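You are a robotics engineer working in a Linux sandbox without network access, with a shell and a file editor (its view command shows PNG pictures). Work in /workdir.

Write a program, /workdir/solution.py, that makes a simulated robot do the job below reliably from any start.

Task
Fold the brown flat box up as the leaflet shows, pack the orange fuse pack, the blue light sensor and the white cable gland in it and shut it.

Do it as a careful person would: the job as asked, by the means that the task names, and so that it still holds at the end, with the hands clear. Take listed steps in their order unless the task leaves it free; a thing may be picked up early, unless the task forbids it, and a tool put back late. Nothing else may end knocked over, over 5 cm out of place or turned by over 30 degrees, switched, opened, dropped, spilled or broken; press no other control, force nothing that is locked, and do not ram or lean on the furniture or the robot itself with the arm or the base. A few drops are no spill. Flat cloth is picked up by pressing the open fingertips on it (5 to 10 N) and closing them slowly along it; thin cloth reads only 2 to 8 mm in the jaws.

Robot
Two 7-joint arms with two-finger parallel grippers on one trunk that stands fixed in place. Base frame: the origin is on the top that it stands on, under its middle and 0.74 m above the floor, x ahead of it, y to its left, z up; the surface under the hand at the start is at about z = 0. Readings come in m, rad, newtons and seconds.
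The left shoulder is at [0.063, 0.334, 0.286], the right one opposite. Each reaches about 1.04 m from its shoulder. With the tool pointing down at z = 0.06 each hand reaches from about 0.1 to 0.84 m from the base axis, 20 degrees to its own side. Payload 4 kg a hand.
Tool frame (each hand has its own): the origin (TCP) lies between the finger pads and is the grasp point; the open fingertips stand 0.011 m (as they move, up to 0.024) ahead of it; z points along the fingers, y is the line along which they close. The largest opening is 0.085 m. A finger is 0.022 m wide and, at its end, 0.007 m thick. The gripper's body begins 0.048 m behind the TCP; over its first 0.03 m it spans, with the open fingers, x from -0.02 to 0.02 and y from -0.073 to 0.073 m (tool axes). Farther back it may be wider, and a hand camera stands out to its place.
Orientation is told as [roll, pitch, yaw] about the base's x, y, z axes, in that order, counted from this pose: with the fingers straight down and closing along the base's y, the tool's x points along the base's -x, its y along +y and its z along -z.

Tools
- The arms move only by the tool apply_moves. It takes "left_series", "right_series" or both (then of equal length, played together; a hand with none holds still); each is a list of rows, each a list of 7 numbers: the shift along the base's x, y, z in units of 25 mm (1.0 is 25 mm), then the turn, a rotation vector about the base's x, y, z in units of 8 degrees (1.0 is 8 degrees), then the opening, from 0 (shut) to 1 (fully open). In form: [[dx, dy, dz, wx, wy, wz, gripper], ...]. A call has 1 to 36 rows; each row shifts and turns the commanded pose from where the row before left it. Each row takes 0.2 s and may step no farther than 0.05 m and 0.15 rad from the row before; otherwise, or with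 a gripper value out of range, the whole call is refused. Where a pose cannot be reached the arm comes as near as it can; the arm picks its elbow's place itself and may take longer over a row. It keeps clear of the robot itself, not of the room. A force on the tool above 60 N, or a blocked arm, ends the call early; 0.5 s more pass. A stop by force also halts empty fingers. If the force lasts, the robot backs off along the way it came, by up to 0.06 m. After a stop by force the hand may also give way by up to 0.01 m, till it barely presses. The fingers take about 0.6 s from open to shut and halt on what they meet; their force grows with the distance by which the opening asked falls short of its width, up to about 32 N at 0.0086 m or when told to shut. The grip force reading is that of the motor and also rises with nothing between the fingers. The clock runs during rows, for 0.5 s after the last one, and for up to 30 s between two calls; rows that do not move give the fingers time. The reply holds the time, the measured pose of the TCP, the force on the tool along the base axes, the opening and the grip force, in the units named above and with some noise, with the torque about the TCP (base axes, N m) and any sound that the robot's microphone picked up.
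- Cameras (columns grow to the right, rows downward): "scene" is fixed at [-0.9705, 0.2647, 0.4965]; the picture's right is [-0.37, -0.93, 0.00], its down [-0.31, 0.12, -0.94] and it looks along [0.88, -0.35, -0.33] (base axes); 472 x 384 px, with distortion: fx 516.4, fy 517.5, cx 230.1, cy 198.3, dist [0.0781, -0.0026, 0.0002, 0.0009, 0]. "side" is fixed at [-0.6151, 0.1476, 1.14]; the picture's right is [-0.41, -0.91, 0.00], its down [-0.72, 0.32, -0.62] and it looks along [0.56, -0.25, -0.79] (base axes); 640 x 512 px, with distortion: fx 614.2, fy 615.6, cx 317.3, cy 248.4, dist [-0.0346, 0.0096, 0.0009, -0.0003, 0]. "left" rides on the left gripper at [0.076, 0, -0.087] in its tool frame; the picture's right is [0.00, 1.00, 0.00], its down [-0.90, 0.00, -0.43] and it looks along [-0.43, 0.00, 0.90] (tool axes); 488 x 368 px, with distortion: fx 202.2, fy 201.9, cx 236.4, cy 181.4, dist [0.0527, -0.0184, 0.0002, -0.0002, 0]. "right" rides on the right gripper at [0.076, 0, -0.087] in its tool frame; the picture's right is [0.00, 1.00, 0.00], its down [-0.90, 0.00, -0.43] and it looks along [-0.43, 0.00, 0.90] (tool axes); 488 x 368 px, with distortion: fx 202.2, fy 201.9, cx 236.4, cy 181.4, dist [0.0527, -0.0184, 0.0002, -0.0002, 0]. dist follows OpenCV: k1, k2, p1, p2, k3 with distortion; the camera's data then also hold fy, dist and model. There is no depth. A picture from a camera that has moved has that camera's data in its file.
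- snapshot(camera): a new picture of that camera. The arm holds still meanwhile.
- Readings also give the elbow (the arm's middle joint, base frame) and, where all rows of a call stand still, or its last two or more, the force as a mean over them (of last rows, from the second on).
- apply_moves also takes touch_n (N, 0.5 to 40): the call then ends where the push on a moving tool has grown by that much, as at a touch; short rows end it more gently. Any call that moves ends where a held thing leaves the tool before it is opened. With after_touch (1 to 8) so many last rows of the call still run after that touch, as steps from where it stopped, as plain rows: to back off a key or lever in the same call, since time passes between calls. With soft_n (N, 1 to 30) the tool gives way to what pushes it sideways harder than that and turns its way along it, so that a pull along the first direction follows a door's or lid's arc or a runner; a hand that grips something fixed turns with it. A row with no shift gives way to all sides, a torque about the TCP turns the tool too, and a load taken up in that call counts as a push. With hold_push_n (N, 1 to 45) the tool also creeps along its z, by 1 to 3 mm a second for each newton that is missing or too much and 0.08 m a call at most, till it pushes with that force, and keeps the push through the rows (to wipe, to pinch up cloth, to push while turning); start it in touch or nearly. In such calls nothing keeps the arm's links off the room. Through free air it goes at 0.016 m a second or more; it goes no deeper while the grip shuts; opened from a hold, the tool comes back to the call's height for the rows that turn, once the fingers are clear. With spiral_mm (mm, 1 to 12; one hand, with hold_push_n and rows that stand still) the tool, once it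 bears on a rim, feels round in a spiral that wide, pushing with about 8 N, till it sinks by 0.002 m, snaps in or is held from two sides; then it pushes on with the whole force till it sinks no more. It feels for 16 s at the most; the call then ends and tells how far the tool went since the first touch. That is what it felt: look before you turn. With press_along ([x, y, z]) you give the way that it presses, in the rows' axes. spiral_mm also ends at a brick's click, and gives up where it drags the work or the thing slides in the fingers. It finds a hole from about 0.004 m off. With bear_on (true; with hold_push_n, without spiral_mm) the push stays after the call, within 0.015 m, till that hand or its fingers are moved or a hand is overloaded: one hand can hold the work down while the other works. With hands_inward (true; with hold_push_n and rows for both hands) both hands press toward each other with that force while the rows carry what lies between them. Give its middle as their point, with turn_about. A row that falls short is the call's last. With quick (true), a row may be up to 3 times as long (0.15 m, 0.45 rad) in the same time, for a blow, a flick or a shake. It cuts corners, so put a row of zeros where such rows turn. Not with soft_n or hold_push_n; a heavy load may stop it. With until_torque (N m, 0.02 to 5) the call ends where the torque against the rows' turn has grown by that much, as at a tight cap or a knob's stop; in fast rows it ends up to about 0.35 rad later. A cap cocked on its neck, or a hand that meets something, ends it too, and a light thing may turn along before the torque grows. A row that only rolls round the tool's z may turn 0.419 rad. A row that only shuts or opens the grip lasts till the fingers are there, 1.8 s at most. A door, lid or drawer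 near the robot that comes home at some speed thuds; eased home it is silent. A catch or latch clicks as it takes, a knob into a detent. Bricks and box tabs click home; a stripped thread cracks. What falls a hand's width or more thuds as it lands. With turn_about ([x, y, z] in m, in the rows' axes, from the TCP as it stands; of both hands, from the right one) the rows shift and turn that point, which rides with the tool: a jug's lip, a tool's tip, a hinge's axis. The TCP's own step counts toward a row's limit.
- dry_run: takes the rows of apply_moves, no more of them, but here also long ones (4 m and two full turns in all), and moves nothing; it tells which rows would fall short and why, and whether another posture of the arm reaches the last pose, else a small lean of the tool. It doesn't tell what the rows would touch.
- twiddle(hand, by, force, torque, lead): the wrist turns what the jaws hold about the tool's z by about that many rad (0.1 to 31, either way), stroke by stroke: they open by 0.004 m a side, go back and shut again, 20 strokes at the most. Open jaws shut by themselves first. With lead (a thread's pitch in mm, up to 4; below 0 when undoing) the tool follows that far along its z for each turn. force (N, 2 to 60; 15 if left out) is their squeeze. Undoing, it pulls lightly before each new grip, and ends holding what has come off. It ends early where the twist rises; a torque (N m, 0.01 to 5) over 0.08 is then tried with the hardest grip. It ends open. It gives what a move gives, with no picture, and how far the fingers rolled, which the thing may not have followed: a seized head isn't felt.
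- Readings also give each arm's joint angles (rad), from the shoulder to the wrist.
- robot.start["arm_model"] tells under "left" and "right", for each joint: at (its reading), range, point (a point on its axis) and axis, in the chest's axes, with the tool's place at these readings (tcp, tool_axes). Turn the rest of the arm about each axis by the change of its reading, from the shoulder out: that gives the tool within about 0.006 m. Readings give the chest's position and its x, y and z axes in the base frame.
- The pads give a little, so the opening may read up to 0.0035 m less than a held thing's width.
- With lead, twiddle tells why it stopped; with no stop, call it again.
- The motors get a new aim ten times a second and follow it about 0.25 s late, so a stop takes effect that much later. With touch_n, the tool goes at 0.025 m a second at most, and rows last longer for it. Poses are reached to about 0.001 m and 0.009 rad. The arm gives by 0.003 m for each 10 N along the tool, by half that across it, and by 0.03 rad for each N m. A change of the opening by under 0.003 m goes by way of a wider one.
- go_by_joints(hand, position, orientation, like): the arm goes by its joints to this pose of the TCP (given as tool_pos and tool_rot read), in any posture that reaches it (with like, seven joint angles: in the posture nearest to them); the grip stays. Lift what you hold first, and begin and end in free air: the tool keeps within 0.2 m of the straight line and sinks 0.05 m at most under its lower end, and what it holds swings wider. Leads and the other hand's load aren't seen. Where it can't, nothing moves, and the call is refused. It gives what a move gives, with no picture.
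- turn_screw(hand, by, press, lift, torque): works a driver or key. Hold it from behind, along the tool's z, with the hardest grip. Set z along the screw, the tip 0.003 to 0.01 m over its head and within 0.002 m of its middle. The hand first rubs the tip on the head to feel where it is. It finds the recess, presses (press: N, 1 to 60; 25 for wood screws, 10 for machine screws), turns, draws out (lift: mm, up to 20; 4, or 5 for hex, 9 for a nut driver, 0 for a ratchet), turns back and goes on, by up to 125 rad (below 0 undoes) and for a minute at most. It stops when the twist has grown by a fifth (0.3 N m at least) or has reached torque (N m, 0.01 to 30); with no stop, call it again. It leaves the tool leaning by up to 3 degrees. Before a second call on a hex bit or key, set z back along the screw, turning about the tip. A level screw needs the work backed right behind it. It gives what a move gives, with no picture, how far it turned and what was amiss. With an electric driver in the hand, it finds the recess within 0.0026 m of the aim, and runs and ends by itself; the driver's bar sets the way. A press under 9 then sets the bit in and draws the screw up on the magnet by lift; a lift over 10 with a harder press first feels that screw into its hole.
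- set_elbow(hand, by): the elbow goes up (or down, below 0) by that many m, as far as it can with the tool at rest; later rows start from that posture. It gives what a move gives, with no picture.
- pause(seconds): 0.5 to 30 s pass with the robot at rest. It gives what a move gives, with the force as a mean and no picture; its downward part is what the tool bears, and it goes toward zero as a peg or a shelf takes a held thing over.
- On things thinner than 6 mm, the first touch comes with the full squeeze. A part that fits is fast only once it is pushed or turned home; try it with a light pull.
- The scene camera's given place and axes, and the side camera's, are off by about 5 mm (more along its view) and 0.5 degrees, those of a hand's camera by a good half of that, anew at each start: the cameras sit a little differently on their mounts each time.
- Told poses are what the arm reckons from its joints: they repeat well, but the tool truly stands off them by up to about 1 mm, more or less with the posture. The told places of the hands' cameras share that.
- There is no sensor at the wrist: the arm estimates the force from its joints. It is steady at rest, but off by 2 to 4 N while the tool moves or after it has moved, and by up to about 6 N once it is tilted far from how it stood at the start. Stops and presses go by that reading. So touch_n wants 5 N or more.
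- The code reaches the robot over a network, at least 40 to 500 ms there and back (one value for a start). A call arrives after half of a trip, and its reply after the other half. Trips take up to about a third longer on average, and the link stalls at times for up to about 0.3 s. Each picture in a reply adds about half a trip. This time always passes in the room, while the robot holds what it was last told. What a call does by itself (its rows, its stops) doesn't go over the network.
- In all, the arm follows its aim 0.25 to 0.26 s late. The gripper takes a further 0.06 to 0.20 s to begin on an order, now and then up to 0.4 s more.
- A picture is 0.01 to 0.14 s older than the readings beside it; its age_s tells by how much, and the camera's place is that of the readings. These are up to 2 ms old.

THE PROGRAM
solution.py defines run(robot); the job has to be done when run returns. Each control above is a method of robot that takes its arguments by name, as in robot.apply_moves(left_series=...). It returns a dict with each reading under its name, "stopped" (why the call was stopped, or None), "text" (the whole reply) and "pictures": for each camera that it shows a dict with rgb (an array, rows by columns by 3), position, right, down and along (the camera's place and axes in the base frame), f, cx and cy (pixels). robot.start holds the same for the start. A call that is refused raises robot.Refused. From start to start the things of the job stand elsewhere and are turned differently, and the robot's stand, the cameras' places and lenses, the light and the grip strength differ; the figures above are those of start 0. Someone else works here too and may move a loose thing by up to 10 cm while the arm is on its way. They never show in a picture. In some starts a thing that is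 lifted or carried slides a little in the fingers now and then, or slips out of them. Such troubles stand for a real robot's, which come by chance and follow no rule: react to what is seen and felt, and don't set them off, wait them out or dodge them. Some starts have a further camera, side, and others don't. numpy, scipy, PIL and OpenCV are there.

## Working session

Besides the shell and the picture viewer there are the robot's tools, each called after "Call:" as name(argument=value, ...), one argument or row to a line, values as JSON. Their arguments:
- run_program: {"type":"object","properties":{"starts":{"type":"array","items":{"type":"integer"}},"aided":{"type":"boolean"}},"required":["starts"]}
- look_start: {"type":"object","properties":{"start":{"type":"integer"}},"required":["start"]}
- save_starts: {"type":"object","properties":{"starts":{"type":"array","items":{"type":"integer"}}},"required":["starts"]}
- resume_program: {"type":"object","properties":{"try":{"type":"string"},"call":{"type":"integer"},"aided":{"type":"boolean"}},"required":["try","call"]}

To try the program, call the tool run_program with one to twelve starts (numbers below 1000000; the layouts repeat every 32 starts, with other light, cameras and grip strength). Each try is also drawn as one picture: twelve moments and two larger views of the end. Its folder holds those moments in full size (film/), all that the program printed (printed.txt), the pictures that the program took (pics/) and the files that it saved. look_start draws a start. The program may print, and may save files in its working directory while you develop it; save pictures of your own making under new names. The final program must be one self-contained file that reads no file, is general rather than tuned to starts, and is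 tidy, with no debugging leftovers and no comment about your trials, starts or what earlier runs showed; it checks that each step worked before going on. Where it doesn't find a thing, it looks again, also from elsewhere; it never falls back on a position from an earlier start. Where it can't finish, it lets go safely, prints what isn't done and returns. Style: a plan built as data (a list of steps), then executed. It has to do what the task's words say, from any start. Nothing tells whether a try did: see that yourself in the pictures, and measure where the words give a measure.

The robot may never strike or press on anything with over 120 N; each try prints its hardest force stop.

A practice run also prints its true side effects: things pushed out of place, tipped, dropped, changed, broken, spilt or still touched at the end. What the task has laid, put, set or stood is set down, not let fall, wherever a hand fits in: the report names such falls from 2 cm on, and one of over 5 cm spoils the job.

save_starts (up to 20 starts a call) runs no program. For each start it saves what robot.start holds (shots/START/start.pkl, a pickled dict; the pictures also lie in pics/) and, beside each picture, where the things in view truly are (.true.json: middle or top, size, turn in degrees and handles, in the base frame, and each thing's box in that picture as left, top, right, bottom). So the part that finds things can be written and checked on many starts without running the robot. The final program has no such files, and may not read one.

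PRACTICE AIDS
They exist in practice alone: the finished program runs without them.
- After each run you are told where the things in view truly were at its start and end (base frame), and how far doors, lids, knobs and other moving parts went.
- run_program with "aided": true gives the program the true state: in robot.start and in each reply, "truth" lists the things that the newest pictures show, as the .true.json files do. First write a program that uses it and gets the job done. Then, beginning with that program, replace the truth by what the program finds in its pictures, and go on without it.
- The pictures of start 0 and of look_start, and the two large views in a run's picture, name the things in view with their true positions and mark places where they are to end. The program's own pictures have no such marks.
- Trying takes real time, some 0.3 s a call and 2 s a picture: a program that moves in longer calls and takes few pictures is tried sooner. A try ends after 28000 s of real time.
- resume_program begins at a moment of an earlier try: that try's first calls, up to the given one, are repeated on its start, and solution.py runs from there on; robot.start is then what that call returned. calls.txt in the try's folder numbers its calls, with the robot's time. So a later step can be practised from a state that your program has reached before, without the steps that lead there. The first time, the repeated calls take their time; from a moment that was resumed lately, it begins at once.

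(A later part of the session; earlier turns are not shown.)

View /workdir/pics/s.png

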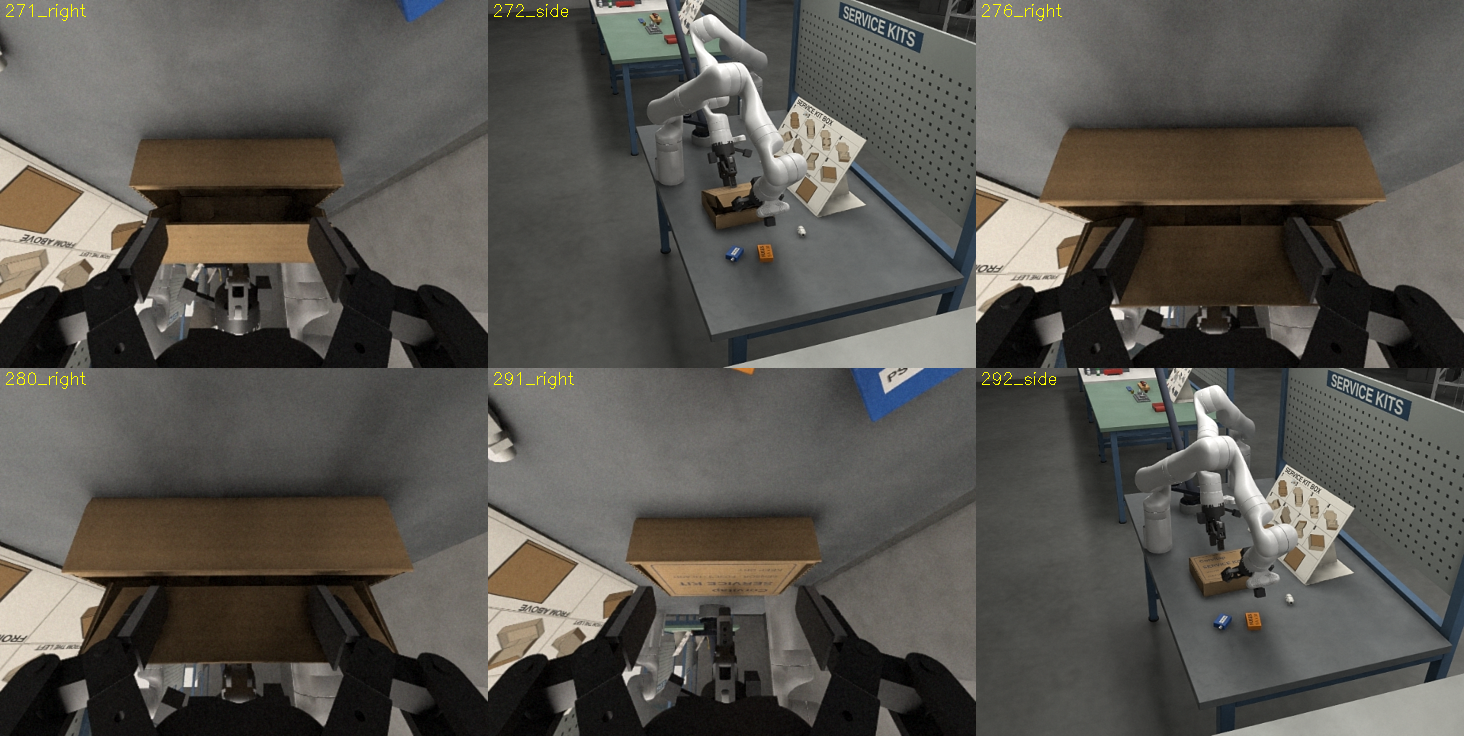

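```bash
cd /workdir; ls; cat dev.py mech.py kin.py vis.py lay.py
```

```text
__pycache__
dev.py
kin.py
lastlog
lay.py
mech.py
pics
runs
sheet
shots
solution.py
stages.py
start0
t1.py
t2.py
tab.py
vis.py
import numpy as np, time, os, pickle, json, cv2
from scipy.spatial.transform import Rotation as Rot
np.set_printoptions(precision=4,suppress=True,linewidth=160)
import builtins
_log=None
def print(*a,**k):
    global _log
    if "/runs/" not in os.getcwd(): return builtins.print(*a,**k)
    if _log is None: _log=open("log.txt","w")
    builtins.print(*a,**k,file=_log,flush=True)
R0=np.diag([-1.,1,-1])
def Rof(rpy): return Rot.from_euler('xyz',rpy).as_matrix()@R0
def rot(ax,deg):
    ax=np.array(ax,float); return Rot.from_rotvec(ax/np.linalg.norm(ax)*np.radians(deg)).as_matrix()
X,Y,Z=np.eye(3)
def tip(w): return 0.011+np.sqrt(0.0575**2-(0.037-(0.085-w)/2)**2)-0.044
def frame(z,y):
    z=np.array(z,float);z/=np.linalg.norm(z);y=np.array(y,float);y=y-z*(y@z);y/=np.linalg.norm(y)
    return np.array([np.cross(y,z),y,z]).T
class D:
    def __init__(s,robot):
        s.r=robot; s.last=robot.start; s.T={}; s.n=0
        s.cmd={h:[*s.pose(h),min(0.085,s.last[h+'_gripper_width'])] for h in('left','right')}
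        s.note(robot.start)
    def note(s,r):
        t=r.get('truth') or []
        if isinstance(t,dict): t=t.get('things',t)
        for x in t: s.T[x['name'].replace('brown flat box','').strip() or 'box']=x
        s.seen=[x['name'].replace('brown flat box','').strip() or 'box' for x in t]
    def pose(s,h): return np.array(s.last[h+'_tool_pos']),Rof(s.last[h+'_tool_rot'])
    def force(s,h): return np.array(s.last[h+'_wrist_force'])
    def boxframe(s):
        b=s.T['box']; s.o=np.array([*b['centre'][:2],0.]); s.B=rot(Z,b['yaw'])
    def W(s,p): return s.o+s.B@np.array(p,float)
    def L(s,p): return s.B.T@(np.array(p)-s.o)
    def rows(s,h,way,v=0.045,w=0.14):
        p,R,g=s.cmd[h]; out=[]
        for q,Q,gg in way:
            gg=g if gg is None else gg
            d=np.array(q)-p; r=Rot.from_matrix(Q@R.T).as_rotvec()
            n=int(max(1,np.ceil(np.linalg.norm(d)/v),np.ceil(np.linalg.norm(r)/w)))
            for i in range(n): out.append([*map(float,d/n/0.025),*map(float,np.degrees(r)/n/8),float(np.clip((g+(gg-g)*(i+1)/n)/0.085,0,1))])
            p,R,g=np.array(q,float),Q,gg
        return out,[p,R,g]
    def path(s,h,way,v=0.045,w=0.14,tag='',**k):
        rows,end=s.rows(h,way,v,w)
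        for i in range(0,len(rows),36):
            s.last=s.r.apply_moves(**{h+'_series':rows[i:i+36]},**k); s.n+=1; s.note(s.last)
            odd=[l for l in s.last['text'].split('\n') if not l.startswith(('left_','right_','chest','clock')) and 'joints allow' not in l]
            if s.last['stopped'] or odd: print('   !!',s.last['stopped'],odd)
            if s.last['stopped'] or any('reach' in l for l in odd):
                end=[*s.pose(h),end[2]]
                if s.last['stopped']:
                    for g in s.cmd: s.cmd[g][:2]=s.pose(g)
                if 'left the tool' in (s.last['stopped'] or '') and len(way)==1:
                    s.cmd[h]=end; return s.path(h,way,v,w,tag,**k)
                break
        s.cmd[h]=end; s.show(h,tag)
        return s.last
    def show(s,h,tag=''):
        p,R=s.pose(h)
        print(f"#{s.n} t{s.last['clock']} {tag} {h[0]} p",s.L(p),'err',np.round(1000*s.B.T@(p-s.cmd[h][0]),1),'F',np.round(s.B.T@s.force(h),1),'w',s.last[h+'_gripper_width'],s.last[h+'_grip_force'])
    def go(s,h,p,R=None,g=None,**k): return s.path(h,[(p,s.cmd[h][1] if R is None else R,g)],**k)
    def joints(s,h,p,R,like=None):
        k={} if like is None else {'like':[float(x) for x in like]}
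        s.last=s.r.go_by_joints(hand=h,position=[float(x) for x in p],orientation=[float(x) for x in Rot.from_matrix(R@R0).as_euler('xyz')],**k); s.n+=1
        s.cmd[h]=[np.array(p),R,s.cmd[h][2]]; s.show(h,'joints'); print('    q',s.last[h+'_joint angles'])
    def snap(s,c,ang=True):
        r=s.r.snapshot(camera=c); s.n+=1; s.note(r)
        if ang: s.angles()
        return r['pictures'][c]
    def angles(s):
        b=s.T['box']
        print('     box',np.round(1000*s.L(b['centre'])),b['yaw'],b['tilt'],{k:s.T[k]['now'] for k in s.seen if 'now' in s.T[k]})
def pinch(d,hinge,u,a,az,phi,w,sgn=1):
    """A's inner tip corner at hinge+a*u, height az; phi>0 raises B (outer finger). mm, deg"""
    u=np.array(u,float); c,s_=np.cos(np.radians(phi)),np.sin(np.radians(phi))
    y=u*c+Z*s_; z=-Z*c+u*s_; w=w/1000
    p=np.array(hinge,float)/1000+u*a/1000+Z*az/1000+y*w/2-z*tip(w)
    return d.W(p),d.B@frame(z,y*sgn),w
def corner(d,p,z,y,w=0.,at=(0,0)):
    """pose putting tool point (at_x, at_y, tip) [mm] at box point p [mm]"""
    R=d.B@frame(z,y); return d.W(np.array(p,float)/1000)-R@[at[0]/1000,at[1]/1000,tip(w/1000)],R,w/1000
def lean(u,deg): return np.array(u,float)*np.sin(np.radians(deg))-Z*np.cos(np.radians(deg))
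def variant(): return int(os.getcwd().split('start')[-1].split('_')[0])//32
import kin
def enter(d,h,way,up=0.1):
    """go by joints to above the first pose of way in the posture that suits the whole way"""
    p,R,g=way[0]; first=(p+Z*up,R,g)
    sc,m,psi,q=kin.best(h,[first]+list(way),np.array(d.last[h+'_joint angles']))
    print('   enter',h,'margin',round(m,2),'psi',psi,np.round(q,2))
    d.joints(h,first[0],R,q)
from dev import *
def Rx(z,x):
    z=np.array(z,float);z/=np.linalg.norm(z);x=np.array(x,float);x=x-z*(x@z);x/=np.linalg.norm(x)
    return np.array([x,np.cross(z,x),z]).T
def at(d,p,R,w=0.,pt=(0,0,0)):
    """tool point pt (mm, from the tip centre) at box point p"""
    R=d.B@R; return d.W(np.array(p,float)/1000)-R@(np.array(pt)/1000+[0,0,tip(w/1000)]),R,w/1000
def tipat(d,h,pt=(0,0,0)):
    p,R=d.pose(h); return np.round(1000*d.L(p+R@(np.array(pt)/1000+[0,0,tip(d.last[h+'_gripper_width'])])),1)
SHORT={'left side':'LS','right side':'RS','left front ear':'LF','right front ear':'RF','left back ear':'LB','right back ear':'RB','front wall':'fw','wall top':'wt','inner wall':'iw','back wall':'bw','lid':'lid','lid flap':'flap','left lid wing':'LW','right lid wing':'RW'}
def ang(d,*ks):
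    b=d.T['box']
    return ' '.join(f"{v}={d.T[k]['now']}"+('' if k in d.seen else '?') for k,v in SHORT.items() if k in d.T and (v in ks or not ks))+f" box {np.round(1000*d.L(b['centre']))} {b['yaw']} {b['tilt']}"
def quiet(d):
    d.show=lambda *a,**k:None
def st(d,h,tag,way,ks=(),pt=(0,0,0),**k):
    d.path(h,list(way),**k)
    o='left' if h=='right' else 'right'
    print(f"#{d.n} {tag} tip",tipat(d,h,pt),'e',np.round(1000*d.B.T@(d.pose(h)[0]-d.cmd[h][0]),1),'F',np.round(d.B.T@d.force(h),1),'o',np.round(d.B.T@d.force(o)),ang(d,*ks))
def press(d,h,F,F0,axes=(1,1,1),n=4,c=0.5,tol=2,lim=14):
    """bring the force on the tool (box axes) to F"""
    for i in range(n):
        e=(np.array(F,float)-d.B.T@(d.force(h)-F0))*axes
        if np.abs(e).max()<tol: break
        step=-e*c; step*=min(1,lim/np.linalg.norm(step))
        d.go(h,d.cmd[h][0]+d.B@step/1000,v=0.004)
        print('     press',h,tipat(d,h),np.round(d.B.T@(d.force(h)-F0),1))
def cmdtip(d,h,pt=(0,0,0)):
    p,R,w=d.cmd[h]; return 1000*d.L(p+R@(np.array(pt)/1000+[0,0,tip(w)]))
import glob
def keep(d):
    os.makedirs('st',exist_ok=True); pickle.dump((d.cmd,d.T,d.o,d.B,d.last),open(f'st/{d.n}.pkl','wb'))
def start(robot,tr=None,n=None):
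    d=D(robot); quiet(d)
    if tr:
        d.cmd,T,d.o,d.B,d.last=pickle.load(open(glob.glob(f'/workdir/runs/{tr}*/st/{n}.pkl')[0],'rb')); d.T={**T,**d.T}; d.n=n
    else: d.boxframe()
    d.show=lambda *a,**k: keep(d)
    return d
def both(d,tag,ways,ks=(),pts=None,v=0.004,w=0.12,**k):
    rows={h:[] for h in ways}
    for i in range(len(next(iter(ways.values())))):
        n=max(len(d.rows(h,[ways[h][i]],v,w)[0]) for h in ways)
        for h in ways:
            p,R,g=d.cmd[h]; q,Q,gg=ways[h][i]; gg=g if gg is None else gg
            r=Rot.from_matrix(Q@R.T).as_rotvec()
            rows[h]+=[[*map(float,(q-p)/n/0.025),*map(float,np.degrees(r)/n/8),float(np.clip((g+(gg-g)*(j+1)/n)/0.085,0,1))] for j in range(n)]
            d.cmd[h]=[np.array(q),Q,gg]
    for i in range(0,len(rows[h]),36):
        d.last=d.r.apply_moves(**{h+'_series':rows[h][i:i+36] for h in ways},**k); d.n+=1; d.note(d.last)
        odd=[l for l in d.last['text'].split('\n') if not l.startswith(('left_','right_','chest','clock')) and 'joints allow' not in l]
        if d.last['stopped'] or odd: print('   !!',d.last['stopped'],odd)
        if d.last['stopped']:
            for h in ways: d.cmd[h][:2]=d.pose(h)
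            break
    keep(d)
    print(f"#{d.n} {tag}",*[f"{h[0]} {tipat(d,h,(pts or {}).get(h,(0,0,0)))} e{np.round(1000*d.B.T@(d.pose(h)[0]-d.cmd[h][0]))} F{np.round(d.B.T@d.force(h))}" for h in ways],ang(d,*ks))
def wait(d,t,*ks):
    d.last=d.r.pause(seconds=t); d.n+=1; d.note(d.last); keep(d); print(f'#{d.n} wait {t}',ang(d,*ks))
import numpy as np
UP,FORE,HAND=0.4208,0.3144,0.3095
SH={'left':np.array([0.06,0.33,0.2858]),'right':np.array([0.06,-0.33,0.2858])}
SG={'left':np.array([-1,1,1,1,1,1,1.]),'right':np.array([1,1,-1,1,-1,1,-1.])}
LO=np.array([-3.054,-2.199,-3.054,0.035,-3.054,-2.042,-3.054]);HI=np.array([3.054,2.199,3.054,2.5307,3.054,2.042,3.054])
FL=np.diag([-1.,-1,1])
def Rz(a):
    c,s=np.cos(a),np.sin(a);R=np.zeros(np.shape(a)+(3,3));R[...,0,0]=c;R[...,1,1]=c;R[...,0,1]=-s;R[...,1,0]=s;R[...,2,2]=1;return R
def Ry(a):
    c,s=np.cos(a),np.sin(a);R=np.zeros(np.shape(a)+(3,3));R[...,0,0]=c;R[...,2,2]=c;R[...,0,2]=s;R[...,2,0]=-s;R[...,1,1]=1;return R
def wrap(a): return (a+np.pi)%(2*np.pi)-np.pi
def fk(h,q):
    t=np.asarray(q)*SG[h]
    A=Rz(t[...,0])@Ry(t[...,1]);B=A@Rz(t[...,2])@Ry(t[...,3]);C=B@Rz(t[...,4])@Ry(t[...,5])@Rz(t[...,6])@FL
    E=SH[h]+UP*A[...,2];W=E+FORE*B[...,2]
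    return E,W,W+HAND*C[...,2],C
def ik(h,p,R,psi,s2=1,s6=1):
    """psi: 0 = elbow up. broadcasts"""
    W=p-HAND*R[...,2]-SH[h];d=np.linalg.norm(W,axis=-1,keepdims=True);n=W/d
    dc=np.clip(d,0.11,UP+FORE-1e-6)
    a=(UP**2-FORE**2+dc**2)/(2*dc);r=np.sqrt(np.maximum(UP**2-a*a,0))
    v=np.array([0,0,1.])-n*n[...,2:];v/=np.linalg.norm(v,axis=-1,keepdims=True)+1e-12;w=np.cross(n,v)
    psi=np.asarray(psi)[...,None]
    u=(a*n+r*(np.cos(psi)*v+np.sin(psi)*w))/UP;f=(dc*n-UP*u)/FORE
    t2=s2*np.arccos(np.clip(u[...,2],-1,1));t1=np.arctan2(s2*u[...,1],s2*u[...,0])
    A=Rz(t1)@Ry(t2);fl=np.einsum('...ji,...j->...i',A,f)
    t3=np.arctan2(fl[...,1],fl[...,0]);t4=np.arccos(np.clip(fl[...,2],-1,1))
    L=np.swapaxes(A@Rz(t3)@Ry(t4),-1,-2)@R@FL
    t6=s6*np.arccos(np.clip(L[...,2,2],-1,1));t5=np.arctan2(s6*L[...,1,2],s6*L[...,0,2]);t7=np.arctan2(s6*L[...,2,1],-s6*L[...,2,0])
    return np.stack([t1,t2,t3,t4,t5,t6,t7],-1)*SG[h]
def margin(q): return np.minimum(q-LO,HI-q).min(-1)
def best(h,way,cur=None):
    p=np.array([w[0] for w in way]);R=np.array([w[1] for w in way]);out=[]
    for s2 in(1,-1):
      for s6 in(1,-1):
        for psi in np.radians(np.arange(-70,71,10)):
            q=np.unwrap(ik(h,p,R,psi,s2,s6),axis=0)
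            m=margin(q).min()
            out.append((min(m,0.4)-0.15*abs(psi)-(0 if cur is None else 0.02*np.abs(q[0]-cur).sum()),m,np.degrees(psi),q[0]))
    return max(out,key=lambda o:o[0])
if __name__=='__main__':
    import pickle
    d=pickle.load(open('shots/3/start.pkl','rb'))
    for h in SH:
        q=np.array(d[h+'_joint angles']);E,W,p,R=fk(h,q);print(p,d[h+'_tool_pos'],E,d[h+'_elbow'],R.round(3))
        for s2 in(1,-1):
          for s6 in (1,-1):
            qq=ik(h,p,R,0.2,s2,s6);print(qq.round(2),np.abs(fk(h,qq)[2]-p).max(),np.abs(fk(h,qq)[3]-R).max())
import numpy as np, cv2, pickle, json
from dev import *
def project(c,P):
    Q=(P-c['position'])@np.array([c['right'],c['down'],c['along']]).T
    z=np.maximum(Q[...,2],1e-6); x=Q[...,0]/z; y=Q[...,1]/z
    k1,k2,p1,p2,k3=c['dist']; r2=np.minimum(x*x+y*y,3); k=1+k1*r2+k2*r2*r2+k3*r2**3
    return np.stack([c['f']*(x*k+2*p1*x*y+p2*(r2+2*x*x))+c['cx'],c['fy']*(y*k+p1*(r2+2*y*y)+2*p2*x*y)+c['cy']],-1)
def rect(c,o,B,xr,yr,z,res):
    xs=np.arange(xr[0],xr[1],res); ys=np.arange(yr[1],yr[0],-res)
    G=np.stack([*np.meshgrid(xs,ys),np.full((len(ys),len(xs)),z)],-1)@B.T+o
    uv=project(c,G).astype(np.float32)
    return cv2.remap(c['rgb'][...,::-1].copy(),uv[...,0],uv[...,1],cv2.INTER_CUBIC)
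def grid(im,xr,yr,res,step=0.02):
    im=im.copy()
    for x in np.arange(np.ceil(xr[0]/step)*step,xr[1],step):
        for y in np.arange(np.ceil(yr[0]/step)*step,yr[1],step):
            cv2.drawMarker(im,(int(round((x-xr[0])/res)),int(round((yr[1]-y)/res))),(255,0,0),0,5)
        cv2.putText(im,f'{x*1000:.0f}',(int((x-xr[0])/res)-10,12),0,0.4,(0,255,255))
    for y in np.arange(np.ceil(yr[0]/step)*step,yr[1],step): cv2.putText(im,f'{y*1000:.0f}',(0,int((yr[1]-y)/res)+4),0,0.4,(0,255,255))
    return im
import json,glob,pickle,numpy as np
def truth(s):
    T={}
    for f in glob.glob(f'/workdir/shots/{s}/pics/*.true.json'):
        for t in json.load(open(f))['things']: T[t['name']]=t
    return T
if __name__=='__main__':
  for s in range(32):
    T=truth(s); o=f'{s:2d}'
    for n in ('brown flat box','leaflet','orange fuse pack','blue light sensor','white cable gland'):
        t=T.get(n)
        if t is None: o+=' |      --       '; continue
        x,y=t['centre'][:2]; o+=f" | {(x-y)/2**.5*100:3.0f} {(x+y)/2**.5*100:3.0f} {t['yaw']:5.0f}"
    print(o)
```

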